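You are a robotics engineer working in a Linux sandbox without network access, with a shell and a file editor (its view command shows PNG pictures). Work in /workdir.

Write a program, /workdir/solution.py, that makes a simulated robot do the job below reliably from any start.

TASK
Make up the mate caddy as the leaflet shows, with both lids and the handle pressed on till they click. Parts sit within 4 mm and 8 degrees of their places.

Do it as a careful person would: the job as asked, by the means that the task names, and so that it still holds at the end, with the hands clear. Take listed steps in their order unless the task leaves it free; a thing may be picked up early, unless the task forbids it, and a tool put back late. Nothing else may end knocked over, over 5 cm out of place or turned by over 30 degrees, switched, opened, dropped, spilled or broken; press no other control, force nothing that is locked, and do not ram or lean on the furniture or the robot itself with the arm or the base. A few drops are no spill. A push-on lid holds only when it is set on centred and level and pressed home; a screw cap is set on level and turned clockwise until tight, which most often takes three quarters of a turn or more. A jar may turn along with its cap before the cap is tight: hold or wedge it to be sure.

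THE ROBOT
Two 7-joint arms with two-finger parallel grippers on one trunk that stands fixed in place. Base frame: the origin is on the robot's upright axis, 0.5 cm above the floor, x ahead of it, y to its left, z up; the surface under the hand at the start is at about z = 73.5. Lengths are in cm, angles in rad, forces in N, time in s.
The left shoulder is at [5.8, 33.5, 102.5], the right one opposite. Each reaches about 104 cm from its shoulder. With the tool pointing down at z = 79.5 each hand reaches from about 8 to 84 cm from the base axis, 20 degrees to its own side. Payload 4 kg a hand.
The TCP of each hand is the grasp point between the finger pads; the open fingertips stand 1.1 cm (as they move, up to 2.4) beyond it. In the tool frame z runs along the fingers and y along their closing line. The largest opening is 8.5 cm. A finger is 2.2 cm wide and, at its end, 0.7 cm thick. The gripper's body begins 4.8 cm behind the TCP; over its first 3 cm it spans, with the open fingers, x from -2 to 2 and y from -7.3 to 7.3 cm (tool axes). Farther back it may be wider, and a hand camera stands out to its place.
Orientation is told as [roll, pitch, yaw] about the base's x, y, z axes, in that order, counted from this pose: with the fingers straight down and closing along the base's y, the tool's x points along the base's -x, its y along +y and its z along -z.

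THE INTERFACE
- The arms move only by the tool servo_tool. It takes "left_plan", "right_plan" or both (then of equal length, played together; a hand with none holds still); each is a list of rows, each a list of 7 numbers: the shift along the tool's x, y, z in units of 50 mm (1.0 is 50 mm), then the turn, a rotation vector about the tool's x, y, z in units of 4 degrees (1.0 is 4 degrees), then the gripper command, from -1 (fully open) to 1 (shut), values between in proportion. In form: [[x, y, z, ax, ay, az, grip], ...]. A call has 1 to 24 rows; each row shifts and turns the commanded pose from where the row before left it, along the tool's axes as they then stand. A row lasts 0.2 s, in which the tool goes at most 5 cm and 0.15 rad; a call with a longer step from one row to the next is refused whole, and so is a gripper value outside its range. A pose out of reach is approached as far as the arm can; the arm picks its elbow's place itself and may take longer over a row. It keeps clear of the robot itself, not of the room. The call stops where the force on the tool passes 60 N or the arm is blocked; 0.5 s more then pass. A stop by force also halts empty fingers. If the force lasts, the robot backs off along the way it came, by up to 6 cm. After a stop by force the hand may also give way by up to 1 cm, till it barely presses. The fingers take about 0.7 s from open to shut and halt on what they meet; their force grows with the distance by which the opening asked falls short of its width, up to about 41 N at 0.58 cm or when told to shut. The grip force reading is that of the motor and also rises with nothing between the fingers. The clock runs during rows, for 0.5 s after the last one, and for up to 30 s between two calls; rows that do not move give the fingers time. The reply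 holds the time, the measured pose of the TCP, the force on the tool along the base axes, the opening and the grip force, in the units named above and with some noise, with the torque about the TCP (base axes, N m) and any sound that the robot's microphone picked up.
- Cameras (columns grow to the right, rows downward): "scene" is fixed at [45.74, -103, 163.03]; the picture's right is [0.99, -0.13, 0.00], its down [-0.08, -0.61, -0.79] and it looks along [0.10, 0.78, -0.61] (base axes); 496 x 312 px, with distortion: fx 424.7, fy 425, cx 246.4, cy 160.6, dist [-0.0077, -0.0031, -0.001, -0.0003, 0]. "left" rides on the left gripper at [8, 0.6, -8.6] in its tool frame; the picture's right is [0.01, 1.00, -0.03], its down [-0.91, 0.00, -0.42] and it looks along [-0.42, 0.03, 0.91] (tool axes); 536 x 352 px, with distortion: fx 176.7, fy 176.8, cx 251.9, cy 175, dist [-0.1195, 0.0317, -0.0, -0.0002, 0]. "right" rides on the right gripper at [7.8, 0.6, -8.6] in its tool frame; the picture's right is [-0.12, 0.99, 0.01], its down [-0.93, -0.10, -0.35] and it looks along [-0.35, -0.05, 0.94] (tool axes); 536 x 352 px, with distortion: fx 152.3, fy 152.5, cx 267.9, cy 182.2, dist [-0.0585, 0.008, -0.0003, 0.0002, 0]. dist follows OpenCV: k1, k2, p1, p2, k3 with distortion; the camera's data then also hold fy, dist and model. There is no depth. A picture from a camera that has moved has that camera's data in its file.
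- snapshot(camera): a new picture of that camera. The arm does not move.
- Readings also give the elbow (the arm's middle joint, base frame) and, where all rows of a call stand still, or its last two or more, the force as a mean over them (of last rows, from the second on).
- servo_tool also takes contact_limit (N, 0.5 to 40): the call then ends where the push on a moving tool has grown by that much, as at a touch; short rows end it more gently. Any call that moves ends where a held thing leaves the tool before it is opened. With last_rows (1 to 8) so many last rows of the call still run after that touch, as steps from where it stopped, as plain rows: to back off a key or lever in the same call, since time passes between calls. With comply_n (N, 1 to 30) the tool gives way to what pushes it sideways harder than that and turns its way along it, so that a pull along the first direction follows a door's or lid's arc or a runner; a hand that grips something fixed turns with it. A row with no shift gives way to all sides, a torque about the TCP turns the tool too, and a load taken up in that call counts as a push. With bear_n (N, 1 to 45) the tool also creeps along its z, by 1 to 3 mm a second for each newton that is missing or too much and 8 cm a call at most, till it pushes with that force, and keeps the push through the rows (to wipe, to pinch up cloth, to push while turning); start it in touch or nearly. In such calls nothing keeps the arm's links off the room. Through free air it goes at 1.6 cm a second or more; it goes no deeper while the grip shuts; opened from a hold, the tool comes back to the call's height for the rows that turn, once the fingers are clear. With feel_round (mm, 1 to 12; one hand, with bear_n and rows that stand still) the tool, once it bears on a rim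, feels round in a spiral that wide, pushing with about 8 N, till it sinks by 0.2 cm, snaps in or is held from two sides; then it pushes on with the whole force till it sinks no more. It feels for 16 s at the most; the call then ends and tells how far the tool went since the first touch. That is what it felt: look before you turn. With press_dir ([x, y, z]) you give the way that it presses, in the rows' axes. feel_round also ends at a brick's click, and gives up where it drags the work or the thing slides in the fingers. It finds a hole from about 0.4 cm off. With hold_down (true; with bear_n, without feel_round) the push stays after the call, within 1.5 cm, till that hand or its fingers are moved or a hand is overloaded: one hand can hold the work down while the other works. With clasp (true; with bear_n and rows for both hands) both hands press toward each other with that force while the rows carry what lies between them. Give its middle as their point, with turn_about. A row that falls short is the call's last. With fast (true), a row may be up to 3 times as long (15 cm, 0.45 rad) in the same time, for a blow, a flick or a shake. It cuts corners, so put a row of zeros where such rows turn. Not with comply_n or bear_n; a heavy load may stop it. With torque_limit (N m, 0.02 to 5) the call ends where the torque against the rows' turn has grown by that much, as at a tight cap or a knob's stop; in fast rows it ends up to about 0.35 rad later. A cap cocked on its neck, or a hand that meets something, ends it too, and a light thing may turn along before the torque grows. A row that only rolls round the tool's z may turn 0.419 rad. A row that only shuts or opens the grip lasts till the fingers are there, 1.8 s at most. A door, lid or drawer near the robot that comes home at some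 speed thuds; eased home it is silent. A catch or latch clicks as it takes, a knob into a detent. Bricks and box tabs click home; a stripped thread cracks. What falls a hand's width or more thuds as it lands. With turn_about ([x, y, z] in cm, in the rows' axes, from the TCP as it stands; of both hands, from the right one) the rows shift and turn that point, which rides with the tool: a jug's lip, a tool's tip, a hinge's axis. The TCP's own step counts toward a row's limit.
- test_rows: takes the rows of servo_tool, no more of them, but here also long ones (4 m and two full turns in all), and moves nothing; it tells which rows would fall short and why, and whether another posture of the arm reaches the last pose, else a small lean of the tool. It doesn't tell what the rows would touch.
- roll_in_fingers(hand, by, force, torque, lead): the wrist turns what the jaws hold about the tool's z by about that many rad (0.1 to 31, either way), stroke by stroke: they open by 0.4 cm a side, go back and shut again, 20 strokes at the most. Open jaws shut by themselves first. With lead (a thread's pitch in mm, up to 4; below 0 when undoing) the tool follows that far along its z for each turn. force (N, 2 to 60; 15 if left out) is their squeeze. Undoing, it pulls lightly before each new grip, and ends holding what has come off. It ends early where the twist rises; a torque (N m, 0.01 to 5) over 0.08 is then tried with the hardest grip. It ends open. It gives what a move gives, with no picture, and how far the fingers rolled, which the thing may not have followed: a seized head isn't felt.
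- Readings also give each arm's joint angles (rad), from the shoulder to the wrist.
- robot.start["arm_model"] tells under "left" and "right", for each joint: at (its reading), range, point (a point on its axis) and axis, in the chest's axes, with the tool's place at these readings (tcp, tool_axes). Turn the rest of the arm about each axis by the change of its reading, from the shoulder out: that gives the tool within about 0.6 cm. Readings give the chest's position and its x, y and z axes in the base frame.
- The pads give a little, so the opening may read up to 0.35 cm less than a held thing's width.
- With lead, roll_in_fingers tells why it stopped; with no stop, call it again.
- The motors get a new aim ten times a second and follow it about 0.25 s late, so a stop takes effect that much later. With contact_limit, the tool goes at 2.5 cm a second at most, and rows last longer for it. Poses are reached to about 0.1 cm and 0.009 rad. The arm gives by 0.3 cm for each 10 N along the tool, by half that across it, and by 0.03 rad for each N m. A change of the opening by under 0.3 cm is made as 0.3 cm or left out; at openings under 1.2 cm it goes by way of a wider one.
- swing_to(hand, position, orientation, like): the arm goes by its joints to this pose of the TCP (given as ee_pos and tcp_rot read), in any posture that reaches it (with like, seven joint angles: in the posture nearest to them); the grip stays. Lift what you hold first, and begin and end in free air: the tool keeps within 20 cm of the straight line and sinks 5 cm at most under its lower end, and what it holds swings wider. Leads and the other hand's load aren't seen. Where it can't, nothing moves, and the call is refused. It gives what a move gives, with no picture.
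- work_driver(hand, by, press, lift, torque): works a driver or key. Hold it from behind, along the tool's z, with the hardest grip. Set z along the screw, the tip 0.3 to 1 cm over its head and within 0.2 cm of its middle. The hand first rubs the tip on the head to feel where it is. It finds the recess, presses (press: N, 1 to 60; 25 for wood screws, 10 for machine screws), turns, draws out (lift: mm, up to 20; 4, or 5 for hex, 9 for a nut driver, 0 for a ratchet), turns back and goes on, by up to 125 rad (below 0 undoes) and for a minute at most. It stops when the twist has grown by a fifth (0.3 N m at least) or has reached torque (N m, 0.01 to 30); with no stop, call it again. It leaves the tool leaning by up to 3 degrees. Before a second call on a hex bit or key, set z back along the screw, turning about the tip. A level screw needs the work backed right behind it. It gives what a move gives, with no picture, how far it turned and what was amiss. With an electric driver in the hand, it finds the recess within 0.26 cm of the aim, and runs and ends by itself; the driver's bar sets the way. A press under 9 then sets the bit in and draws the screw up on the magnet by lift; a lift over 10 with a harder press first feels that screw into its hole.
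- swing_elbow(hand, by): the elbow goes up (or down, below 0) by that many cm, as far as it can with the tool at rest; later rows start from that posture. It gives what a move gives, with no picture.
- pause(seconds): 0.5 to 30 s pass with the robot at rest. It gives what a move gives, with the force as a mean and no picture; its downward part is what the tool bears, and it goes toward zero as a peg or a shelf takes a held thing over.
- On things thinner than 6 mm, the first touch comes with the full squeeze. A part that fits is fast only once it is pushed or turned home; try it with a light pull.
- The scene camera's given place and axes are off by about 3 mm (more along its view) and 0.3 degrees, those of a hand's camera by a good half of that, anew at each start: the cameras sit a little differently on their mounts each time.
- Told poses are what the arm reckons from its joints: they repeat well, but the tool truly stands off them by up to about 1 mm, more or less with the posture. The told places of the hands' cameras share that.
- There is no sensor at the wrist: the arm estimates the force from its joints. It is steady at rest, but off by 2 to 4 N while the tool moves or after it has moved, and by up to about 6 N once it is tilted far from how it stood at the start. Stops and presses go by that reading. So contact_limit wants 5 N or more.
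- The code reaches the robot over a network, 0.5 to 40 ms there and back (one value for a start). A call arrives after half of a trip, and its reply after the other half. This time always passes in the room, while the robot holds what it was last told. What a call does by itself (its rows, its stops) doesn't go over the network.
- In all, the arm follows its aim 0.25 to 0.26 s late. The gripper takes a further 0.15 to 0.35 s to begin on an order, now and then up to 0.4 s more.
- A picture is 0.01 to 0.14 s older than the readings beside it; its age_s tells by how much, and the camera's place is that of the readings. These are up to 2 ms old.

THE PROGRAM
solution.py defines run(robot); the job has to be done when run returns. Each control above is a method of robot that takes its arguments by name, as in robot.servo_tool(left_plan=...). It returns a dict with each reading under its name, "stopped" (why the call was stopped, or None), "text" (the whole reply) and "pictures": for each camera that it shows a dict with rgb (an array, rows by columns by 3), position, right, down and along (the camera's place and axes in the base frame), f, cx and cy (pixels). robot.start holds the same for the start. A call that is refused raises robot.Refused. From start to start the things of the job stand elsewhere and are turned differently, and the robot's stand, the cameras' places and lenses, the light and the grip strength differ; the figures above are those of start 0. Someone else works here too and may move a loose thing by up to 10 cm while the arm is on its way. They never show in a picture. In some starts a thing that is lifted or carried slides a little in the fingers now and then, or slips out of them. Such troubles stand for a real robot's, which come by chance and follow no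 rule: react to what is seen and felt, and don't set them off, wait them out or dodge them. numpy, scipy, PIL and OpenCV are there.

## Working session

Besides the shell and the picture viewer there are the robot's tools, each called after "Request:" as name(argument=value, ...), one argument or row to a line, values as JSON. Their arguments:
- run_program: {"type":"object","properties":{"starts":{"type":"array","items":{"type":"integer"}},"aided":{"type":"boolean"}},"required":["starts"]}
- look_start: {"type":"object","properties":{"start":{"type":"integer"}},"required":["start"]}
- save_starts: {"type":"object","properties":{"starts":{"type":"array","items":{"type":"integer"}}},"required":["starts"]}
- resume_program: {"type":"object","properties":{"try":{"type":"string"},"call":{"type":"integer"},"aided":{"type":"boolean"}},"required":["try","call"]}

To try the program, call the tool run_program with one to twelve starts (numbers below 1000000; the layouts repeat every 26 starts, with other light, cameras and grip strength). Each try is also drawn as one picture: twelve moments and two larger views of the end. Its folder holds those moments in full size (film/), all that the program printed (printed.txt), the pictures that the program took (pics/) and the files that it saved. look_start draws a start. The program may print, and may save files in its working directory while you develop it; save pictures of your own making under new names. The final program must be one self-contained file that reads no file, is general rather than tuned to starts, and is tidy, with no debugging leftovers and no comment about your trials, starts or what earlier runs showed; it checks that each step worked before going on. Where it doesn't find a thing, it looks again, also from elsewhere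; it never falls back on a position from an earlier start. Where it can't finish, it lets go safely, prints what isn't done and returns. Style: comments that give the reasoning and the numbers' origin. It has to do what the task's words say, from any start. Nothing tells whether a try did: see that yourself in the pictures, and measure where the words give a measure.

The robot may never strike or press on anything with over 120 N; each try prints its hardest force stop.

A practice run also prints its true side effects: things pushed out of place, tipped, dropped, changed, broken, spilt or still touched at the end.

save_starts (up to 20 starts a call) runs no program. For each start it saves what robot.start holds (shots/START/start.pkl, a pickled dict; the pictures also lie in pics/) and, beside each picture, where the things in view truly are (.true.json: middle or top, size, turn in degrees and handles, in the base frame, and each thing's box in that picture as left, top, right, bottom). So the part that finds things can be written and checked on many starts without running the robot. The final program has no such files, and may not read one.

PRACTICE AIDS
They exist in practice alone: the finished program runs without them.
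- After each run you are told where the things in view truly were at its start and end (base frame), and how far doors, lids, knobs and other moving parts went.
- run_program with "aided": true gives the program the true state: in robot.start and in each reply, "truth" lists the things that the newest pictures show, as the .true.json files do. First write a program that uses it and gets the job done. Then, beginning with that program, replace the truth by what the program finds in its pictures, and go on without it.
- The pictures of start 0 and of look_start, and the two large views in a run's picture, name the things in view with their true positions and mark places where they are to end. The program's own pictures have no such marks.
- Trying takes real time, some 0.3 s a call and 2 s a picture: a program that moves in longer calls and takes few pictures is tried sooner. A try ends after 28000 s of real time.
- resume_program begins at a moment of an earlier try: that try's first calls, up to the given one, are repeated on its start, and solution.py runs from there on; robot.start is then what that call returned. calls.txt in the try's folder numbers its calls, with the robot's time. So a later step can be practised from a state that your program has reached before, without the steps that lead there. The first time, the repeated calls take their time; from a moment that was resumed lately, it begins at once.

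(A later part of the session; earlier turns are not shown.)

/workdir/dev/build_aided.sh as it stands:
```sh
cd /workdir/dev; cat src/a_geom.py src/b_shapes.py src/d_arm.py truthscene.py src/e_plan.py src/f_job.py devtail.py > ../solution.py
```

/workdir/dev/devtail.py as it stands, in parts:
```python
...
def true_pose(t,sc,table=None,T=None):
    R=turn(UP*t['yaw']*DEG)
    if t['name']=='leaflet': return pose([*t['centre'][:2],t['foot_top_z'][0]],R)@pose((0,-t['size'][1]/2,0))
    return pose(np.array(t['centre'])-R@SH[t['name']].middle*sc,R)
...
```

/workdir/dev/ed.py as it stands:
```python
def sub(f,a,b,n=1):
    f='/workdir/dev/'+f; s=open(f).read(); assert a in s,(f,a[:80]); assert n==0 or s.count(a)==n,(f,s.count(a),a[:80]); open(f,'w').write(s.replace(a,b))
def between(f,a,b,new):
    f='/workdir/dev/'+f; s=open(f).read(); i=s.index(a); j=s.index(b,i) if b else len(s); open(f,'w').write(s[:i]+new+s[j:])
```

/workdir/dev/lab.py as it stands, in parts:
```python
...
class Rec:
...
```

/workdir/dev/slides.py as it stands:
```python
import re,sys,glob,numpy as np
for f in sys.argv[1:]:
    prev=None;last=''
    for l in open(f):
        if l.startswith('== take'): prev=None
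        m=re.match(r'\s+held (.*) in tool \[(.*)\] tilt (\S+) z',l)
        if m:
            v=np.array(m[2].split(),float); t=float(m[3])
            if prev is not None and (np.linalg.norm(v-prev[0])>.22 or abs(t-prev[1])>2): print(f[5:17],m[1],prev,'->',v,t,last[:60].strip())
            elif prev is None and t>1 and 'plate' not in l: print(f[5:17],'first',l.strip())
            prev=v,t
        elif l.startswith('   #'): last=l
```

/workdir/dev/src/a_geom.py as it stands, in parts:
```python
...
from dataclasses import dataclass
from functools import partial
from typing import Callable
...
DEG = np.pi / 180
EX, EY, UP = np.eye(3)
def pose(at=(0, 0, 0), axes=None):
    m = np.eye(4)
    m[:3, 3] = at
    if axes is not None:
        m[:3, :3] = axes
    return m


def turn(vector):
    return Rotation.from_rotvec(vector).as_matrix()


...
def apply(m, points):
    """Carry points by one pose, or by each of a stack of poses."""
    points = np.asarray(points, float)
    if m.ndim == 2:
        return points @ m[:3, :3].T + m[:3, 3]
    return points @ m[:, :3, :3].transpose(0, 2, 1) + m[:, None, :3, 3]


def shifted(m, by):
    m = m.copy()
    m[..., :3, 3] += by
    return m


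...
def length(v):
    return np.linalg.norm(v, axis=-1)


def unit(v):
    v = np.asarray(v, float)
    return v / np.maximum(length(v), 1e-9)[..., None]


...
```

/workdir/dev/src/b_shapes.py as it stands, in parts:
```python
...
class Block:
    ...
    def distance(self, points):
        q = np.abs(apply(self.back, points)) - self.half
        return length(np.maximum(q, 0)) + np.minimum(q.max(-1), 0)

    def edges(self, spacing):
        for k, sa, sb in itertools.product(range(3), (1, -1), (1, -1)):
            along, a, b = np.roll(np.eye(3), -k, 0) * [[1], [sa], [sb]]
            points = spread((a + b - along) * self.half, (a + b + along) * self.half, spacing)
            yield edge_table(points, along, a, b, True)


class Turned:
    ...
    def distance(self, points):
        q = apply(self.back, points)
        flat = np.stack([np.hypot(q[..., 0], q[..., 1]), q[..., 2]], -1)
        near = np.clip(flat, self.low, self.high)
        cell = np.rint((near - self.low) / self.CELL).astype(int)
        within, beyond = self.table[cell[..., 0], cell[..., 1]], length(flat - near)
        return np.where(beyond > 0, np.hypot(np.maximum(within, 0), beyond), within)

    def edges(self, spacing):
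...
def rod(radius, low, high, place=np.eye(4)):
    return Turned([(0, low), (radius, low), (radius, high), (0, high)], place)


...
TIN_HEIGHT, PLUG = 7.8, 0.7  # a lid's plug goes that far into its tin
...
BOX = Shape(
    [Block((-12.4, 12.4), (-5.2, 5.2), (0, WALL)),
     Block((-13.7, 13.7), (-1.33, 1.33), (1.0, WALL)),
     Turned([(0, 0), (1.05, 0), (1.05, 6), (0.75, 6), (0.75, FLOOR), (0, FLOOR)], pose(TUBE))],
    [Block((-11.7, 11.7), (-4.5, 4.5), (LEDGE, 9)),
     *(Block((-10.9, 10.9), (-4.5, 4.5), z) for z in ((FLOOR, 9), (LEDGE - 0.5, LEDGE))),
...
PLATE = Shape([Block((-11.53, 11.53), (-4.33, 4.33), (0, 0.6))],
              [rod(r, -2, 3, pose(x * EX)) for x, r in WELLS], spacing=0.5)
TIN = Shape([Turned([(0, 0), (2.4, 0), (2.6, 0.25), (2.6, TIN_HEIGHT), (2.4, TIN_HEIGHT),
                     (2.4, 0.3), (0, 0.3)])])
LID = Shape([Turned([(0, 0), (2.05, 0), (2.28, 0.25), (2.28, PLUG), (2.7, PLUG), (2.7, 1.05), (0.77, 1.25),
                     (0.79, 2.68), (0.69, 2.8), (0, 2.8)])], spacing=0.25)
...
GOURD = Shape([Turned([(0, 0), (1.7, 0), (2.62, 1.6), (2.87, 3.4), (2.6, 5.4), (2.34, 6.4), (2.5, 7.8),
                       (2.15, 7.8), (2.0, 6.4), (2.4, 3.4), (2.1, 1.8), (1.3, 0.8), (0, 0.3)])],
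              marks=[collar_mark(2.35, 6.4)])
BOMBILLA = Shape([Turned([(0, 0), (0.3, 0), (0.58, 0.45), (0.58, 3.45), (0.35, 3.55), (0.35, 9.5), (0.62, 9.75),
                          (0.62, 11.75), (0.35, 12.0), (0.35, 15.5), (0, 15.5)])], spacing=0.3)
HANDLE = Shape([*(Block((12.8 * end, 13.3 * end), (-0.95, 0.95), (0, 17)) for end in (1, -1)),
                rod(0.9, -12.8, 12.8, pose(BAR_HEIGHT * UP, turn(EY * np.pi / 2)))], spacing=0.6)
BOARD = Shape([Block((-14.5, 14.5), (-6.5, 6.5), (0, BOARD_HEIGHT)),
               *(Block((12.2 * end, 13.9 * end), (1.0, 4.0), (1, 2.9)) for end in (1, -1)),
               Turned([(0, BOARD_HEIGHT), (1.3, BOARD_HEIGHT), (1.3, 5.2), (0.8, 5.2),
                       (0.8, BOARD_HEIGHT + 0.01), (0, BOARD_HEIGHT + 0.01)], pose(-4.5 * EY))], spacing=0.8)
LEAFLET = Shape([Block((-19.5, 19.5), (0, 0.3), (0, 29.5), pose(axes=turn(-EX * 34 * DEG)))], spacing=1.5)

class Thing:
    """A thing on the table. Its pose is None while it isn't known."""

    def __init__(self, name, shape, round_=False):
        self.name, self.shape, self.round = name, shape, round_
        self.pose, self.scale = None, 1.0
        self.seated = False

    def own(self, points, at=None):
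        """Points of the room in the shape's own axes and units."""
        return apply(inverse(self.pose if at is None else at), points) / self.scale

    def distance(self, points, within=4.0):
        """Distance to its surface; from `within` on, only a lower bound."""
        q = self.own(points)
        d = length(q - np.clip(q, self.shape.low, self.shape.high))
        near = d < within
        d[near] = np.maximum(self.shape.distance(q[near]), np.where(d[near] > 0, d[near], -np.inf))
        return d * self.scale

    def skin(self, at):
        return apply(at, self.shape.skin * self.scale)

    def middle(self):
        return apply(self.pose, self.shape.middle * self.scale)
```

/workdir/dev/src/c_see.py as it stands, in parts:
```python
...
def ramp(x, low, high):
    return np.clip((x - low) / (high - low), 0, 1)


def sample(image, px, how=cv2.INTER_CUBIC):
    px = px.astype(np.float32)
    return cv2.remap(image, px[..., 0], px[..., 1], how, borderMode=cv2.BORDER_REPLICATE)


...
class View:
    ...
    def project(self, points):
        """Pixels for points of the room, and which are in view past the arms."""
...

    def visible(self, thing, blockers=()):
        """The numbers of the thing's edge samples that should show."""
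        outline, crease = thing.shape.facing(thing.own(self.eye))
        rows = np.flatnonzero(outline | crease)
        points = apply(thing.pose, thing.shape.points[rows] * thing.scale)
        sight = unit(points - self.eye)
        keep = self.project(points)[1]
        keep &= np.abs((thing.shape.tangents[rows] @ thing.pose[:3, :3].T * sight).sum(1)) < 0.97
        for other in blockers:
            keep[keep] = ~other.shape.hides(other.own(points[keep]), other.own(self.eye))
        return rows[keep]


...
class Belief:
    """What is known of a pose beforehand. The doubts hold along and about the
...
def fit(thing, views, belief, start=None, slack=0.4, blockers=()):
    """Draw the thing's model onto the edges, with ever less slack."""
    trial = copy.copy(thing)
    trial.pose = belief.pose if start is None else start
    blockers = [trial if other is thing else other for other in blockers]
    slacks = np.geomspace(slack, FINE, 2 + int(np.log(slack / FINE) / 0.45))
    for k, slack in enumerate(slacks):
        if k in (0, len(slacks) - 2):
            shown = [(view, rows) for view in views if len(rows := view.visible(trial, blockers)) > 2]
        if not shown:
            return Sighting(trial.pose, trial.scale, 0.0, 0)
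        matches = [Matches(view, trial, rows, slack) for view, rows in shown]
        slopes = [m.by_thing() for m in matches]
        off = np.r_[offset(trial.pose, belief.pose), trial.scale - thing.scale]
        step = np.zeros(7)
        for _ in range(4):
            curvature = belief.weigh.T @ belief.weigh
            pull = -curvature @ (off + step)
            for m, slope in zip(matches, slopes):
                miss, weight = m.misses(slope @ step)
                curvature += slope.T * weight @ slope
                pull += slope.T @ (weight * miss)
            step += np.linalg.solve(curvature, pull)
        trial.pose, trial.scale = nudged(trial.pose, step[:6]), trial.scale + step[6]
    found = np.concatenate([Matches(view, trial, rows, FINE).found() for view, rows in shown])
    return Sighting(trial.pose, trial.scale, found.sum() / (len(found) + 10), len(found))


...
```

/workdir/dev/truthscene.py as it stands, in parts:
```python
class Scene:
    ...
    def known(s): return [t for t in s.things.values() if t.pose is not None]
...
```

```bash
cd /workdir; awk '/== take caddy handle/{f=1} f' runs/015_start8/printed.txt | head -24 | cut -c1-130; grep -B6 -A8 "it slipped" runs/015_start8/printed.txt | cut -c1-260; python dev/slides.py runs/015*/printed.txt | cut -c1-200; awk '/== put well plate/{f=1} f' runs/015_start8/printed.txt | head -14 | cut -c1-130
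```

```text
== take caddy handle
   #422 466.7 servo_t r n=24  [62.77, -27.66, 104.13] F [1.1, 1.7, -0.8] w 3.93 0.0 q [0.5, 0.4, 0.7, 1.5, -0.6, 1.1, -0.4] 
   #423 468.0 servo_t r n=4  [64.49, -32.4, 105.61] F [0.3, -1.6, -1.3] w 3.93 0.1 q [0.4, 0.5, 0.8, 1.4, -0.7, 1.1, -0.6] 
   #426 469.6 servo_t r n=5  [64.45, -32.47, 96.6] F [-0.2, -0.1, -0.5] w 3.93 0.1 q [0.4, 0.5, 0.7, 1.6, -0.8, 0.9, -0.5] 
   #429 470.3 servo_t r n=1  [64.85, -32.21, 95.74] F [-0.7, -0.4, -2.0] w 3.93 0.0 q [0.3, 0.6, 0.7, 1.6, -0.8, 0.9, -0.4] 
   #430 472.6 servo_t r n=8 {'contact_limit': 7} [66.36, -31.53, 92.06] F [1.1, -1.3, -1.2] w 3.93 0.0 q [0.3, 0.6, 0.6, 1.6, -0.9
   #431 473.7 servo_t r n=1  [66.31, -31.54, 92.16] F [1.3, -1.4, -1.1] w 2.01 0.0 q [0.3, 0.6, 0.6, 1.6, -0.9, 0.8, -0.4] 
   #432 474.8 servo_t r n=1  [66.31, -31.54, 92.16] F [1.4, -1.2, -0.9] w 1.68 42.3 q [0.3, 0.6, 0.6, 1.6, -0.9, 0.8, -0.4] 
   #433 476.3 servo_t r n=5  [66.36, -31.48, 95.13] F [0.0, 0.0, -2.5] w 1.68 42.0 q [0.4, 0.6, 0.7, 1.6, -0.9, 0.9, -0.4] 
      held caddy handle in tool [0.06 3.05 7.33] tilt 0 z [79.1, 95.2]
== put caddy handle
   #436 481.3 servo_t r n=21  [49.53, 10.84, 96.62] F [-0.9, -1.0, -2.8] w 1.63 41.2 q [1.1, 0.6, 0.6, 1.5, -0.6, 0.8, -0.8] 
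      held caddy handle in tool [0.13 2.44 7.6 ] tilt 5 z [80.6, 96.8]
   #437 482.0 servo_t r n=1  [49.68, 10.79, 96.1] F [-0.8, 0.9, -2.8] w 1.63 42.0 q [1.1, 0.6, 0.6, 1.5, -0.6, 0.8, -0.8] 
      held caddy handle in tool [0.06 2.41 7.59] tilt 5 z [80.1, 96.3]
   #438 482.7 servo_t r n=1  [49.61, 10.77, 96.24] F [-1.1, 1.4, -4.0] w 1.63 42.3 q [1.1, 0.6, 0.6, 1.5, -0.7, 0.8, -0.8] 
      held caddy handle in tool [0.05 2.45 7.62] tilt 5 z [80.2, 96.4]
   #439 483.4 servo_t r n=1  [49.59, 10.82, 96.14] F [-0.8, 0.3, -4.3] w 1.63 41.9 q [1.1, 0.6, 0.6, 1.5, -0.7, 0.8, -0.8] 
      held caddy handle in tool [0.09 2.44 7.52] tilt 5 z [80.1, 96.4]
   #440 484.8 servo_t r n=10 {'contact_limit': 6} [49.67, 10.82, 95.66] F [0.7, -1.0, -1.0] w 1.63 42.2 q [1.1, 0.6, 0.6, 1.6, -0.
      held caddy handle in tool [0.05 2.36 7.57] tilt 5 z [79.7, 95.9]
TOL caddy handle (1, 0, 0) 0.15 left 3.4 entry 3.41 box moved [0. 0.] F [ 0.7 -1.  -1. ] True
   #441 485.5 servo_t r n=1  [49.62, 10.79, 96.13] F [-0.8, 0.9, -3.2] w 1.63 41.9 q [1.1, 0.6, 0.6, 1.5, -0.6, 0.8, -0.8] 
      held caddy handle in tool [0.03 2.46 7.6 ] tilt 5 z [80.1, 96.3]
   #163 181.1 servo_t l n=1  [72.84, 11.84, 81.78] F [-1.8, 1.9, 1.1] w 3.28 0.0 q [0.3, 1.2, 0.0, 0.5, -0.0, 1.4, 0.5] 
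   #164 183.0 servo_t l n=7 {'contact_limit': 7} [72.71, 11.76, 78.64] F [-0.5, 2.4, 0.6] w 3.28 0.1 q [0.3, 1.2, 0.0, 0.6, -0.0, 1.3, 0.5] 
   #165 184.2 servo_t l n=1  [72.72, 11.77, 78.76] F [-0.5, 1.4, 0.4] w 1.77 0.0 q [0.3, 1.2, 0.0, 0.6, -0.0, 1.3, 0.5] 
   #166 185.3 servo_t l n=1  [72.74, 11.77, 78.63] F [-0.3, 1.0, 0.6] w 1.68 41.7 q [0.3, 1.2, 0.0, 0.6, -0.0, 1.3, 0.5] 
   #167 186.5 servo_t l n=3  [72.74, 11.77, 80.74] F [1.6, 2.2, -1.2] w 0.0 33.8 q [0.3, 1.2, 0.0, 0.6, -0.0, 1.4, 0.5] stopped in row 3 (left hand): the held thing left the tool; the commanded pose is now the measured one
      held yerba tin lid in tool [ 0.07 -0.28  4.44] tilt 0 z [75.0, 77.6]
yerba tin lid: it slipped out of the fingers
PLAN yerba tin lid left [2.1  0.17] lean 10 cost 0.54 final True cpu 0.1
== take yerba tin lid
   #170 188.5 servo_t l n=6  [72.44, 12.82, 91.94] F [-0.2, 2.7, 0.9] w 3.28 0.0 q [0.2, 1.0, -0.1, 0.7, -0.0, 1.3, 0.8] 
   #173 190.1 servo_t l n=5  [72.55, 12.83, 82.89] F [-0.6, 2.3, -0.2] w 3.28 0.0 q [0.2, 1.0, -0.1, 0.9, -0.0, 1.1, 0.9] 
   #176 191.0 servo_t l n=2  [72.59, 12.63, 81.91] F [-0.2, 1.6, 0.9] w 3.28 0.1 q [0.2, 1.1, -0.1, 0.9, -0.0, 1.1, 0.9] 
   #177 192.9 servo_t l n=7 {'contact_limit': 7} [72.86, 12.17, 78.85] F [-0.8, 2.2, 0.1] w 3.28 0.0 q [0.2, 1.1, -0.1, 0.9, -0.0, 1.0, 0.8] 
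   #178 194.3 servo_t l n=1  [72.86, 12.17, 78.85] F [-0.9, 2.4, -0.2] w 1.8 0.0 q [0.2, 1.1, -0.1, 0.9, -0.0, 1.0, 0.8] 
   #179 195.4 servo_t l n=1  [72.86, 12.18, 78.86] F [-1.0, 2.4, 0.0] w 1.68 42.2 q [0.2, 1.1, -0.1, 0.9, -0.0, 1.0, 0.8] 
015_start7/p well plate (array([ 0.04, -3.33,  1.88]), 6.0) -> [-0.06 -3.32  2.12] 0.0 #38 59.1 servo_t l n=10 {'contact_limit': 6} [44.88, -22.
015_start7/p well plate (array([-0.1 , -3.38,  2.11]), 0.0) -> [-0.05 -3.35  1.94] 3.0 #68 98.6 servo_t l n=9 {'contact_limit': 8} [44.93, -22.5
015_start7/p yerba tin (array([0.04, 0.  , 2.8 ]), 2.0) -> [-0.07 -0.02  2.86] 5.0 #165 204.1 servo_t r n=10 {'contact_limit': 6} [54.87, -2
015_start8/p well plate (array([ 0.08, -3.04,  1.82]), 0.0) -> [ 0.06 -2.96  2.17] 0.0 #35 53.2 servo_t l n=13  [51.95, 9.72, 83.76] F [-0.2, 3.
015_start8/p well plate (array([ 0.03, -2.94,  2.38]), 3.0) -> [-0.05 -2.93  2.26] 0.0 #41 61.2 servo_t l n=9 {'contact_limit': 6} [51.99, 9.82,
015_start8/p sugar tin (array([0.01, 0.  , 2.96]), 0.0) -> [ 1.54 -0.24  4.74] 8.0 #120 154.4 servo_t l n=13  [49.13, 11.65, 87.54] F [-1.7,
015_start8/p yerba tin lid (array([-0.13,  0.01,  2.59]), 0.0) -> [ 0.03 -0.04  2.44] 4.0 #183 199.6 servo_t l n=12  [43.26, 15.6, 88.5] F [-0.2, 2
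015_start8/p caddy handle (array([0.06, 3.05, 7.33]), 0.0) -> [0.13 2.44 7.6 ] 5.0 #436 481.3 servo_t r n=21  [49.53, 10.84, 96.62] F [-0.9,
015_start8/p caddy handle (array([0.09, 2.53, 7.49]), 5.0) -> [0.08 2.75 7.24] 5.0 #484 514.9 servo_t r n=4 {'bear_n': 33} [49.39, 10.63, 95
015_start8/p caddy handle (array([0.08, 2.75, 7.24]), 5.0) -> [-0.03  2.35  6.14] 8.0 #485 516.2 servo_t r n=4 {'bear_n': 40} [49.37, 10.43, 94
015_start8/p caddy handle (array([-0.03,  2.35,  6.14]), 8.0) -> [-0.09  1.82  4.3 ] 11.0 #486 517.6 servo_t r n=4 {'bear_n': 45} [49.32, 10.31, 92
== put well plate
   #35 53.2 servo_t l n=13  [51.95, 9.72, 83.76] F [-0.2, 3.1, 0.1] w 1.68 41.7 q [0.8, 0.8, 0.6, 1.6, -0.5, 1.0, -1.0] 
      held well plate in tool [ 0.06 -2.96  2.17] tilt 0 z [81.2, 81.9]
   #36 53.9 servo_t l n=1  [52.07, 9.62, 83.25] F [-0.2, 2.2, -1.2] w 1.68 41.6 q [0.8, 0.8, 0.6, 1.6, -0.5, 1.0, -1.0] 
      held well plate in tool [-0.02 -2.93  2.26] tilt 1 z [80.6, 81.3]
   #37 56.0 servo_t l n=9 {'contact_limit': 6} [52.12, 9.59, 81.76] F [-0.3, 0.9, 0.4] w 1.68 42.4 q [0.8, 0.8, 0.6, 1.6, -0.5, 0.
      held well plate in tool [ 0.03 -2.93  2.43] tilt 3 z [78.4, 80.3]
TOL well plate (1, 0, 0) 0.15 left 1.29 entry 2.27 box moved [0. 0.] F [-0.3  0.9  0.4] True
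   #38 57.1 servo_t l n=2  [52.1, 9.58, 83.25] F [0.0, 3.0, -2.2] w 1.68 42.0 q [0.8, 0.8, 0.6, 1.6, -0.5, 1.0, -1.0] 
      held well plate in tool [ 0.04 -2.89  2.36] tilt 3 z [80.0, 81.7]
   #39 57.8 servo_t l n=1  [52.03, 9.85, 83.16] F [-0.3, 2.0, -1.0] w 1.68 42.3 q [0.8, 0.8, 0.6, 1.6, -0.5, 1.0, -1.0] 
      held well plate in tool [ 0.04 -2.93  2.37] tilt 3 z [79.9, 81.7]
   #40 58.5 servo_t l n=1  [52.04, 9.86, 83.27] F [-0.2, 2.3, -1.3] w 1.68 41.7 q [0.8, 0.8, 0.6, 1.6, -0.5, 1.0, -1.0] 
      held well plate in tool [ 0.03 -2.94  2.38] tilt 3 z [80.1, 81.8]
```

```bash
cd /workdir/dev && python - <<'E'
from ed import *
sub('src/c_see.py','''    def visible(self, thing''','''    def tints(self, table):
        """How much each pixel is of each tint. Colours are taken against the
        table's, which cancels the light and the camera's cast; the bounds lie
        between the clusters that the materials then form (log ratios)."""
        px, seen = self.project(np.mgrid[34:88:2.0, -56:48:2.0, table:table + 0.5].reshape(3, -1).T)
        ground = np.median(sample(self.rgb, px[None, seen])[0] if seen.any() else self.rgb.reshape(-1, 3), 0)
        r, g, b = np.moveaxis(np.log((self.rgb + 6) / (ground + 6)), 2, 0)
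        light, red = (r + g + b) / 3, ramp(r - g, 0.04, 0.12)
        green = ramp(g - r, 0.07, 0.17) * ramp(self.rgb[..., 1], 240, 220)
        dark = red * ramp(-light - 0.8 * (r - b), 0, 0.3)
        pale = ramp(r - b, 0.08, 0.2) * ramp(r - g, 0, 0.05) * ramp(light, -0.9, -0.55)
        amber = ramp(g - b, 0.3, 0.7) * ramp(r - g, 0, 0.08)
        white = np.maximum(ramp(b - r - 0.2 * light, 0.03, 0.09), ramp(light, -0.5, -0.8)) * (1 - green) * (1 - red)
        wiry = cv2.GaussianBlur(ramp(np.hypot(*self.slopes).mean(2), 0.015, 0.06), (0, 0), 1.5)
        return np.dstack([green, dark, pale, amber, white, wiry]).astype(np.float32)

    def visible(self, thing''')
sub('src/c_see.py','(len(found) + 10)','(len(found) + 25)')
between('src/b_shapes.py','class Thing:','    def own(','''GREEN, DARK, PALE, AMBER, WHITE, WIRY = range(6)  # tints; bare steel has none, but is full of edges


class Patch:
    """A part of a shape that has one tint: points in it, and in the air round it."""

    def __init__(self, tint, body):
        corners = apply(body.place, np.vstack(list(body.edges(1.0)))[:, :3])
        points = np.random.default_rng(0).uniform(corners.min(0) - 1.5, corners.max(0) + 1.5, (30000, 3))
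        gaps = body.distance(points)
        self.tint = tint
        self.solid, self.air = self.scatter(points[gaps < -0.1], 28), self.scatter(points[abs(gaps - 1.3) < 0.2], 60)
        self.outward = unit(np.stack([body.distance(self.air + e) - body.distance(self.air - e)
                                      for e in 0.2 * np.eye(3)], -1))

    @staticmethod
    def scatter(points, count):
        chosen, gaps = [], np.full(len(points), np.inf)
        for _ in range(count):
            chosen.append(points[gaps.argmax()])
            gaps = np.minimum(gaps, length(points - chosen[-1]))
        return np.array(chosen)


class Thing:
    """A thing on the table. Its pose is None while it isn't known."""

    def __init__(self, name, shape, *patches):
        self.name, self.shape, self.patches = name, shape, patches
        self.round = isinstance(shape.solids[0], Turned)
        self.pose, self.scale = None, 1.0
        self.seated = False

''')
E
cat > src/c_then_scene.py <<'E'
# ----------------------------------------------------------------------------
# What is where
# ----------------------------------------------------------------------------

def things_of_the_job():
    """The plainest come first: what is found can't be taken for something else."""
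    knob = Patch(DARK, rod(0.8, 1.2, 2.8))
    return [Thing("mate caddy box", BOX, Patch(DARK, BOX.solids[0])),
            Thing("leaflet", LEAFLET, Patch(WHITE, LEAFLET.solids[0])),
            Thing("parts board", BOARD, Patch(PALE, BOARD.solids[0])),
            Thing("well plate", PLATE, Patch(PALE, PLATE.solids[0])),
            Thing("yerba tin", TIN, Patch(GREEN, rod(2.6, 0, TIN_HEIGHT))),
            Thing("mate gourd", GOURD, Patch(DARK, rod(2.6, 0.5, 6.4))),
            Thing("sugar tin", TIN, Patch(WHITE, rod(2.6, 0, TIN_HEIGHT))),
            Thing("yerba tin lid", LID, Patch(GREEN, rod(2.7, PLUG, 1.1)), knob),
            Thing("sugar tin lid", LID, Patch(WHITE, rod(2.7, PLUG, 1.1)), knob),
            Thing("caddy handle", HANDLE, Patch(DARK, HANDLE.solids[2]),
                  *(Patch(WIRY, leg) for leg in HANDLE.solids[:2])),
            Thing("bombilla", BOMBILLA, Patch(AMBER, rod(0.62, 9.5, 12)), Patch(WIRY, rod(0.4, 0, 15.5)))]


class Census:
    """For a grid of points over the table, in what share of the pictures each
    is seen with each tint. Only where a thing really is do the pictures agree."""

    PITCH = 0.5

    def __init__(self, views, table, low, high):
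        self.views, self.table = [(view, view.tints(table)) for view in views], table
        self.grid = np.moveaxis(np.mgrid[low[0]:high[0]:self.PITCH, low[1]:high[1]:self.PITCH, 0:1][..., 0], 0, -1)
        self.levels = {}

    def level(self, k):
        if k not in self.levels:
            total, count = np.zeros((*self.grid.shape[:2], 6), np.float32), np.float32(0.5)
            for view, tints in self.views:
                px, seen = view.project(self.grid + (self.table + k * self.PITCH) * UP)
                u, v = np.rint(px[seen]).astype(int).T
                total[seen] += tints[v, u]
                count = count + seen
            self.levels[k] = np.moveaxis(total, 2, 0) / count
        return self.levels[k]

    def propose(self, thing, stances, count):
        """The likeliest poses, with their scores: the tint within each patch less
        that beside it. A stance is an attitude and the height of the origin."""
        rim = int((length(thing.shape.high - thing.shape.middle) * thing.scale + 2) / self.PITCH)
        nx, ny = self.grid.shape[:2]

        @cache
        def layer(k, tint):
            return np.pad(self.level(k)[tint], rim)

        peaks = []
        for axes, height in stances:
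            at = pose((height - self.table) * UP - axes @ thing.shape.middle * thing.scale * (1, 1, 0), axes)
            score = np.zeros((nx, ny), np.float32)
            for patch in thing.patches:
                beside = patch.air[np.abs(patch.outward @ axes[2]) < 0.7]
                for points, sign in ((patch.solid, 1), (beside, -1)):
                    total = np.zeros_like(score)
                    for i, j, k in (np.rint(apply(at, points * thing.scale) / self.PITCH).astype(int)
                                    + (rim, rim, 0)).tolist():
                        total += layer(k, patch.tint)[i:i + nx, j:j + ny]
                    score += total * (sign / len(points) / len(thing.patches))
            for _ in range(max(2, count // len(stances))):
                i, j = np.unravel_index(score.argmax(), score.shape)
                peaks.append((float(score[i, j]), shifted(at, self.grid[i, j] + self.table * UP)))
                score[max(i - 3, 0):i + 4, max(j - 3, 0):j + 4] = 0
        chosen = []
        for score, at in sorted(peaks, key=lambda peak: -peak[0]):
            if len(chosen) == count or score < max(0.03, 0.35 * chosen[0][0] if chosen else 0):
                break
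            if all(thing.apart(at, other) > 1.5 for _, other in chosen):
                chosen.append((score, at))
        return chosen


E
python - <<'E'
from ed import *
sub('src/a_geom.py','import partial','import cache, partial')
sub('src/b_shapes.py','''    def middle(self):
''','''    def apart(self, a, b):
        """How far its ends move from pose a to pose b."""
        ends = np.array(list(itertools.product(*zip(self.shape.low, self.shape.high))))
        ends *= self.scale * (UP if self.round else 1)
        return length(apply(a, ends) - apply(b, ends)).max()

    def middle(self):
''')
E
cat > t4.py <<'E'
from lab import *
for st in map(int,sys.argv[1:]):
    r=Rec(st); V=[r.view(i) for i in range(1,10)]; t0=time.time(); C=Census(V,r.table,(24,-84),(124,66))
    print('##',st)
    for t in things_of_the_job():
        t0=time.time(); t.scale=r.sc if t.shape is not LEAFLET else 1.08
        yaws=[0] if t.round else np.arange(0,360,4)*DEG
        hs=[0] if t.shape not in(PLATE,HANDLE,BOMBILLA) else [.5,1.5] if t.shape is PLATE else [1.2*r.sc]
        P=C.propose(t,[(turn(UP*y),r.table+h) for y in yaws for h in hs],8); t1=time.time()
        tp=true_pose(r.T[t.name],r.sc); out=[]
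        for sc,at in P:
            s=fit(t,V,Belief(at,(1,1,1 if t.shape is PLATE else .1),(.1,.1,.2) if t.shape is PLATE else (1e-3,1e-3,.2),scale=.1 if t.shape is LEAFLET else 1e-5),slack=.6 if t.shape is not LEAFLET else 2)
            err=lambda m:min(t.apart(m,tp),t.apart(m@pose(axes=turn(UP*np.pi)),tp) if t.shape is HANDLE else 99)
            out.append(f'{sc:.2f}/{s.support:.2f}({err(at):.1f}>{err(s.pose):.1f})')
        print(f'{t.name:14s} {t1-t0:.1f}+{time.time()-t1:.1f}s',*out)
E
export OMP_NUM_THREADS=1 OPENBLAS_NUM_THREADS=1; python t4.py 4 7 10 14
```

```text
## 4
mate caddy box 0.5+1.6s 0.52/0.09(30.3>30.1) 0.51/0.10(0.7>0.3) 0.48/0.07(32.2>31.1) 0.46/0.09(30.5>30.1) 0.46/0.06(4.8>3.1) 0.45/0.06(2.8>1.4) 0.44/0.10(1.4>0.3) 0.43/0.08(32.2>30.8)
leaflet        1.0+0.2s 0.23/0.09(61.7>63.0) 0.22/0.06(82.6>80.4) 0.21/0.06(59.9>63.1) 0.20/0.08(79.6>78.3) 0.19/0.25(5.3>0.4) 0.19/0.00(68.6>66.6) 0.18/0.15(48.1>50.1) 0.18/0.04(23.4>22.0)
parts board    0.0+0.3s 0.69/0.11(0.8>0.3) 0.66/0.11(1.7>0.4) 0.65/0.09(30.9>30.8) 0.64/0.12(1.6>0.3) 0.63/0.12(2.6>0.3) 0.57/0.11(2.3>0.3) 0.57/0.09(32.7>30.8) 0.56/0.05(31.5>30.8)
well plate     0.1+0.5s 0.54/0.03(80.6>82.0) 0.52/0.04(79.2>78.7) 0.51/0.22(1.2>2.2) 0.50/0.02(80.4>80.4) 0.50/0.02(79.1>79.5) 0.50/0.09(51.8>51.4) 0.49/0.02(79.6>79.2) 0.49/0.02(80.4>81.4)
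yerba tin      0.0+0.3s 0.51/0.28(0.6>0.2) 0.32/0.29(1.5>0.3) 0.27/0.28(1.7>0.2) 0.26/0.08(48.7>49.4) 0.24/0.28(2.9>0.2) 0.19/0.27(2.6>0.2)
mate gourd     0.0+0.4s 0.46/0.24(0.5>0.3) 0.35/0.07(73.7>73.2) 0.35/0.04(21.9>22.5) 0.34/0.04(22.7>22.7) 0.33/0.03(22.5>23.1) 0.31/0.23(2.1>0.3) 0.31/0.24(2.0>0.3) 0.29/0.06(99.0>99.0)
sugar tin      0.0+0.3s 0.35/0.19(0.6>0.3) 0.29/0.09(60.3>59.9) 0.28/0.05(76.8>73.8) 0.27/0.19(1.4>0.3) 0.25/0.06(32.2>32.9) 0.24/0.09(63.7>64.6) 0.24/0.09(99.0>99.0) 0.24/0.10(37.0>36.9)
yerba tin lid  0.0+0.5s 0.63/0.27(0.4>0.1) 0.34/0.26(10.2>10.2) 0.32/0.05(53.9>56.1) 0.31/0.07(51.8>51.5) 0.27/0.11(48.7>48.9) 0.25/0.04(53.9>53.7) 0.25/0.07(55.7>57.0) 0.25/0.03(42.8>43.4)
sugar tin lid  0.0+0.5s 0.63/0.26(0.5>0.2) 0.34/0.05(44.9>47.5) 0.33/0.07(43.3>43.3) 0.31/0.04(48.5>48.5) 0.28/0.07(46.6>48.4) 0.27/0.07(29.5>28.5) 0.27/0.27(10.0>10.2) 0.25/0.07(26.1>26.4)
caddy handle   0.5+0.2s 0.25/0.11(44.5>43.0) 0.24/0.02(98.1>99.1) 0.24/0.11(44.9>42.9) 0.23/0.03(41.5>42.0) 0.22/0.01(107.2>107.5) 0.22/0.05(57.7>56.9) 0.22/0.04(103.6>103.7) 0.21/0.05(39.8>39.7)
bombilla       0.0+0.2s 0.23/0.08(0.6>0.3) 0.17/0.03(88.5>87.6) 0.15/0.04(86.7>86.3) 0.14/0.15(59.0>59.3) 0.14/0.03(90.1>91.4) 0.14/0.03(53.2>53.6) 0.12/0.07(98.1>97.8) 0.12/0.10(52.4>54.0)
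## 7
mate caddy box 0.5+1.2s 0.45/0.01(90.5>90.6) 0.45/0.00(99.0>99.0) 0.44/0.10(33.2>33.1) 0.44/0.10(32.9>33.1) 0.43/0.01(91.7>91.2) 0.42/0.00(90.1>90.2) 0.42/0.02(69.8>70.2) 0.42/0.02(66.7>66.7)
leaflet        0.9+0.2s 0.17/0.03(61.0>60.3) 0.17/0.00(63.1>62.0) 0.16/0.05(50.6>49.5) 0.15/0.03(46.5>44.4) 0.15/0.03(55.0>55.4) 0.15/0.04(44.7>42.6) 0.15/0.10(45.7>44.5) 0.15/0.04(30.1>32.7)
parts board    0.0+0.4s 0.63/0.20(0.9>0.6) 0.62/0.16(34.4>34.5) 0.62/0.20(1.1>0.6) 0.61/0.16(35.5>34.5) 0.59/0.12(36.2>34.7) 0.58/0.16(34.3>34.4) 0.56/0.16(34.1>34.5) 0.56/0.09(2.3>0.5)
well plate     0.1+0.5s 0.52/0.10(92.1>92.3) 0.50/0.05(91.6>91.7) 0.50/0.04(95.3>95.5) 0.50/0.04(93.6>92.9) 0.50/0.09(87.4>86.6) 0.50/0.27(0.5>2.1) 0.50/0.17(27.9>27.1) 0.50/0.03(94.3>92.2)
yerba tin      0.1+0.3s 0.49/0.18(0.2>0.5) 0.28/0.12(2.2>1.3) 0.28/0.05(55.8>55.4) 0.27/0.20(2.1>0.5) 0.24/0.19(1.9>0.5) 0.19/0.08(53.8>54.5) 0.19/0.01(2.4>2.4) 0.18/0.18(2.3>0.5)
mate gourd     0.0+0.3s 0.37/0.26(0.4>0.7) 0.33/0.04(67.7>68.5) 0.33/0.04(63.5>63.7) 0.27/0.03(30.2>30.8) 0.27/0.08(55.3>57.2) 0.27/0.00(40.0>39.1) 0.27/0.02(49.6>48.9) 0.26/0.10(65.0>62.6)
sugar tin      0.0+0.2s 0.31/0.18(0.4>0.6) 0.30/0.09(63.6>62.9) 0.26/0.10(63.8>62.4) 0.25/0.09(64.2>62.7) 0.24/0.03(35.9>35.9) 0.23/0.09(56.3>56.6) 0.21/0.06(64.6>64.3) 0.21/0.18(2.1>0.5)
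yerba tin lid  0.0+0.3s 0.52/0.15(0.4>0.4) 0.30/0.21(27.4>27.4) 0.28/0.12(55.3>55.1) 0.26/0.04(41.8>41.8) 0.24/0.01(52.9>52.8) 0.23/0.04(99.0>99.0) 0.22/0.05(19.9>18.4) 0.22/0.02(99.0>99.0)
sugar tin lid  0.0+0.3s 0.51/0.21(0.3>0.5) 0.29/0.04(14.5>14.3) 0.25/0.08(43.8>44.9) 0.25/0.03(46.0>45.5) 0.24/0.02(97.8>97.1) 0.23/0.02(99.0>99.0) 0.22/0.05(17.8>18.8) 0.22/0.04(99.0>99.0)
caddy handle   0.5+0.3s 0.28/0.25(1.0>0.3) 0.27/0.25(0.7>0.3) 0.25/0.10(143.6>143.4) 0.25/0.10(144.0>144.9) 0.24/0.17(2.4>2.2) 0.23/0.17(2.4>2.2) 0.22/0.28(1.6>0.6) 0.21/0.07(140.2>140.9)
bombilla       0.0+0.2s 0.26/0.13(0.4>0.3) 0.23/0.09(99.0>99.0) 0.22/0.09(99.0>99.0) 0.22/0.07(99.0>99.0) 0.21/0.07(76.9>76.1) 0.20/0.07(77.9>77.6) 0.20/0.06(99.0>99.0) 0.20/0.13(99.0>99.0)
## 10
mate caddy box 0.6+0.6s 0.54/0.07(99.0>99.0) 0.54/0.09(85.6>85.2) 0.53/0.05(99.0>99.0) 0.53/0.06(83.6>82.0) 0.50/0.06(81.6>80.5) 0.50/0.04(80.2>79.4) 0.48/0.09(99.0>99.0) 0.48/0.17(30.8>30.9)
leaflet        1.0+0.3s 0.20/0.29(71.0>71.5) 0.19/0.33(72.6>71.5) 0.19/0.02(62.0>63.5) 0.19/0.07(12.7>6.9) 0.19/0.01(54.1>53.6) 0.19/0.05(60.2>58.9) 0.19/0.01(48.9>49.8) 0.18/0.03(19.6>18.7)
parts board    0.0+0.6s 0.69/0.23(1.0>0.3) 0.66/0.13(32.5>31.9) 0.64/0.17(32.5>31.8) 0.63/0.16(33.1>31.8) 0.63/0.17(32.0>31.8) 0.62/0.23(1.4>0.3) 0.60/0.23(1.4>0.3) 0.60/0.13(33.4>31.9)
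well plate     0.1+0.6s 0.67/0.18(25.0>24.7) 0.55/0.05(68.2>68.4) 0.53/0.02(72.2>73.0) 0.53/0.33(1.3>0.2) 0.52/0.03(72.7>73.5) 0.52/0.03(72.8>73.8) 0.51/0.33(2.9>0.2) 0.51/0.06(69.8>69.0)
yerba tin      0.0+0.3s 0.50/0.29(0.2>0.2) 0.31/0.29(1.9>0.2) 0.28/0.29(2.3>0.2) 0.26/0.10(56.9>56.8) 0.24/0.29(1.9>0.2) 0.19/0.29(2.1>0.2)
mate gourd     0.0+0.3s 0.45/0.21(0.8>0.3) 0.42/0.02(15.0>15.6) 0.41/0.06(17.7>17.0) 0.39/0.03(48.0>49.4) 0.38/0.02(15.1>16.2) 0.37/0.06(15.1>14.2) 0.37/0.04(16.2>16.8) 0.35/0.03(65.1>65.7)
sugar tin      0.0+0.2s 0.33/0.09(75.2>76.0) 0.32/0.20(0.2>0.3) 0.28/0.04(53.9>54.7) 0.27/0.20(1.8>0.3) 0.25/0.09(77.8>77.6) 0.24/0.09(77.0>77.6) 0.24/0.08(74.6>75.3) 0.23/0.09(76.3>76.3)
yerba tin lid  0.0+0.4s 0.61/0.24(0.2>0.5) 0.38/0.19(29.6>29.7) 0.29/0.05(48.3>49.3) 0.28/0.06(49.6>49.9) 0.27/-0.01(18.9>19.4) 0.27/0.06(17.4>19.4) 0.27/0.00(49.9>50.5) 0.26/0.05(21.7>21.7)
sugar tin lid  0.0+0.4s 0.58/0.19(0.1>0.1) 0.30/0.04(23.0>23.4) 0.27/0.06(24.1>24.2) 0.26/0.00(78.2>78.7) 0.26/0.05(13.9>13.0) 0.24/0.06(28.3>27.6) 0.24/0.02(47.6>47.3) 0.24/0.04(47.1>47.4)
caddy handle   0.4+0.3s 0.30/0.28(0.8>0.6) 0.29/0.26(0.8>0.5) 0.25/0.08(116.2>117.5) 0.25/0.06(115.0>113.5) 0.24/0.08(115.1>114.2) 0.24/0.08(116.2>117.5) 0.22/0.19(101.1>101.5) 0.21/0.16(82.6>81.3)
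bombilla       0.0+0.2s 0.21/0.15(0.3>0.3) 0.15/0.14(16.8>15.8) 0.15/0.06(98.4>97.4) 0.12/0.10(99.0>99.0) 0.12/0.01(81.5>80.6) 0.11/0.08(99.0>99.0) 0.11/0.12(71.3>70.7) 0.11/0.03(99.0>99.0)
## 14
mate caddy box 0.4+1.0s 0.58/0.03(87.3>86.8) 0.51/0.06(88.7>88.8) 0.50/0.18(28.7>28.8) 0.48/0.06(77.3>76.6) 0.47/0.06(86.7>87.3) 0.46/0.20(0.8>0.3) 0.45/0.02(75.9>75.8) 0.43/0.11(2.9>1.6)
leaflet        0.8+0.1s 0.19/0.06(53.2>51.6) 0.18/0.05(63.7>61.5) 0.18/0.04(69.2>68.9) 0.17/0.03(71.2>70.4) 0.17/0.01(55.6>58.0) 0.17/0.15(54.0>56.8) 0.17/0.04(51.7>55.0) 0.17/0.04(44.0>44.1)
parts board    0.0+0.3s 0.63/0.17(0.5>0.2) 0.59/0.12(31.1>29.7) 0.58/0.12(29.7>29.5) 0.56/0.12(31.4>29.5) 0.55/0.18(2.0>0.3) 0.51/0.12(30.2>29.5) 0.51/0.17(3.2>0.2) 0.51/0.12(31.7>29.7)
well plate     0.1+0.5s 0.59/0.21(22.9>23.2) 0.53/0.31(0.9>0.4) 0.51/0.13(24.9>24.2) 0.51/0.31(3.0>0.4) 0.51/0.20(23.9>23.2) 0.51/0.04(74.3>74.3) 0.50/0.05(74.8>75.0) 0.50/0.09(23.3>23.2)
yerba tin      0.0+0.2s 0.52/0.34(0.6>0.4) 0.35/0.34(1.4>0.4) 0.28/0.10(64.0>64.3) 0.26/0.34(2.6>0.4) 0.19/0.33(1.8>0.4)
mate gourd     0.0+0.2s 0.46/0.22(0.4>0.3) 0.33/0.03(56.0>56.2) 0.30/0.05(73.4>74.0) 0.29/0.02(86.0>86.3) 0.28/0.05(72.8>74.0) 0.28/0.03(19.2>19.4) 0.27/0.10(18.7>19.3) 0.25/0.05(62.3>62.5)
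sugar tin      0.0+0.2s 0.37/0.20(0.1>0.3) 0.28/0.04(67.5>66.9) 0.26/0.08(68.1>67.1) 0.26/0.02(31.4>31.8) 0.25/0.03(2.2>1.6) 0.25/0.13(70.1>68.6) 0.22/0.08(68.4>69.7) 0.21/0.05(54.1>55.2)
yerba tin lid  0.0+0.3s 0.54/0.23(0.5>0.3) 0.29/0.05(99.0>99.0) 0.28/0.21(64.0>64.1) 0.27/0.04(43.5>42.4) 0.26/0.02(42.8>41.7) 0.25/0.23(33.3>33.2) 0.24/0.09(92.9>94.5) 0.23/0.07(69.3>70.8)
sugar tin lid  0.0+0.2s 0.52/0.23(0.3>0.3) 0.29/0.05(99.0>99.0) 0.28/0.04(57.5>57.3) 0.27/0.02(49.1>48.1) 0.25/0.07(88.2>90.3) 0.24/0.09(99.0>99.0) 0.24/0.02(39.2>38.5) 0.23/0.07(86.7>89.1)
caddy handle   0.4+0.2s 0.23/0.09(124.2>124.5) 0.23/0.09(124.2>124.5) 0.22/0.09(125.6>125.9) 0.21/0.11(112.9>114.9) 0.21/0.03(109.1>107.9) 0.20/0.05(109.3>109.4) 0.20/0.09(127.4>123.7) 0.20/0.09(112.4>114.8)
bombilla       0.0+0.1s 0.33/0.24(0.4>0.2) 0.26/0.12(99.0>99.0) 0.25/0.08(99.0>99.0) 0.24/0.03(99.0>99.0) 0.24/0.13(61.0>61.3) 0.23/0.01(99.0>99.0) 0.23/0.04(99.0>99.0) 0.23/0.14(62.6>60.7)
```

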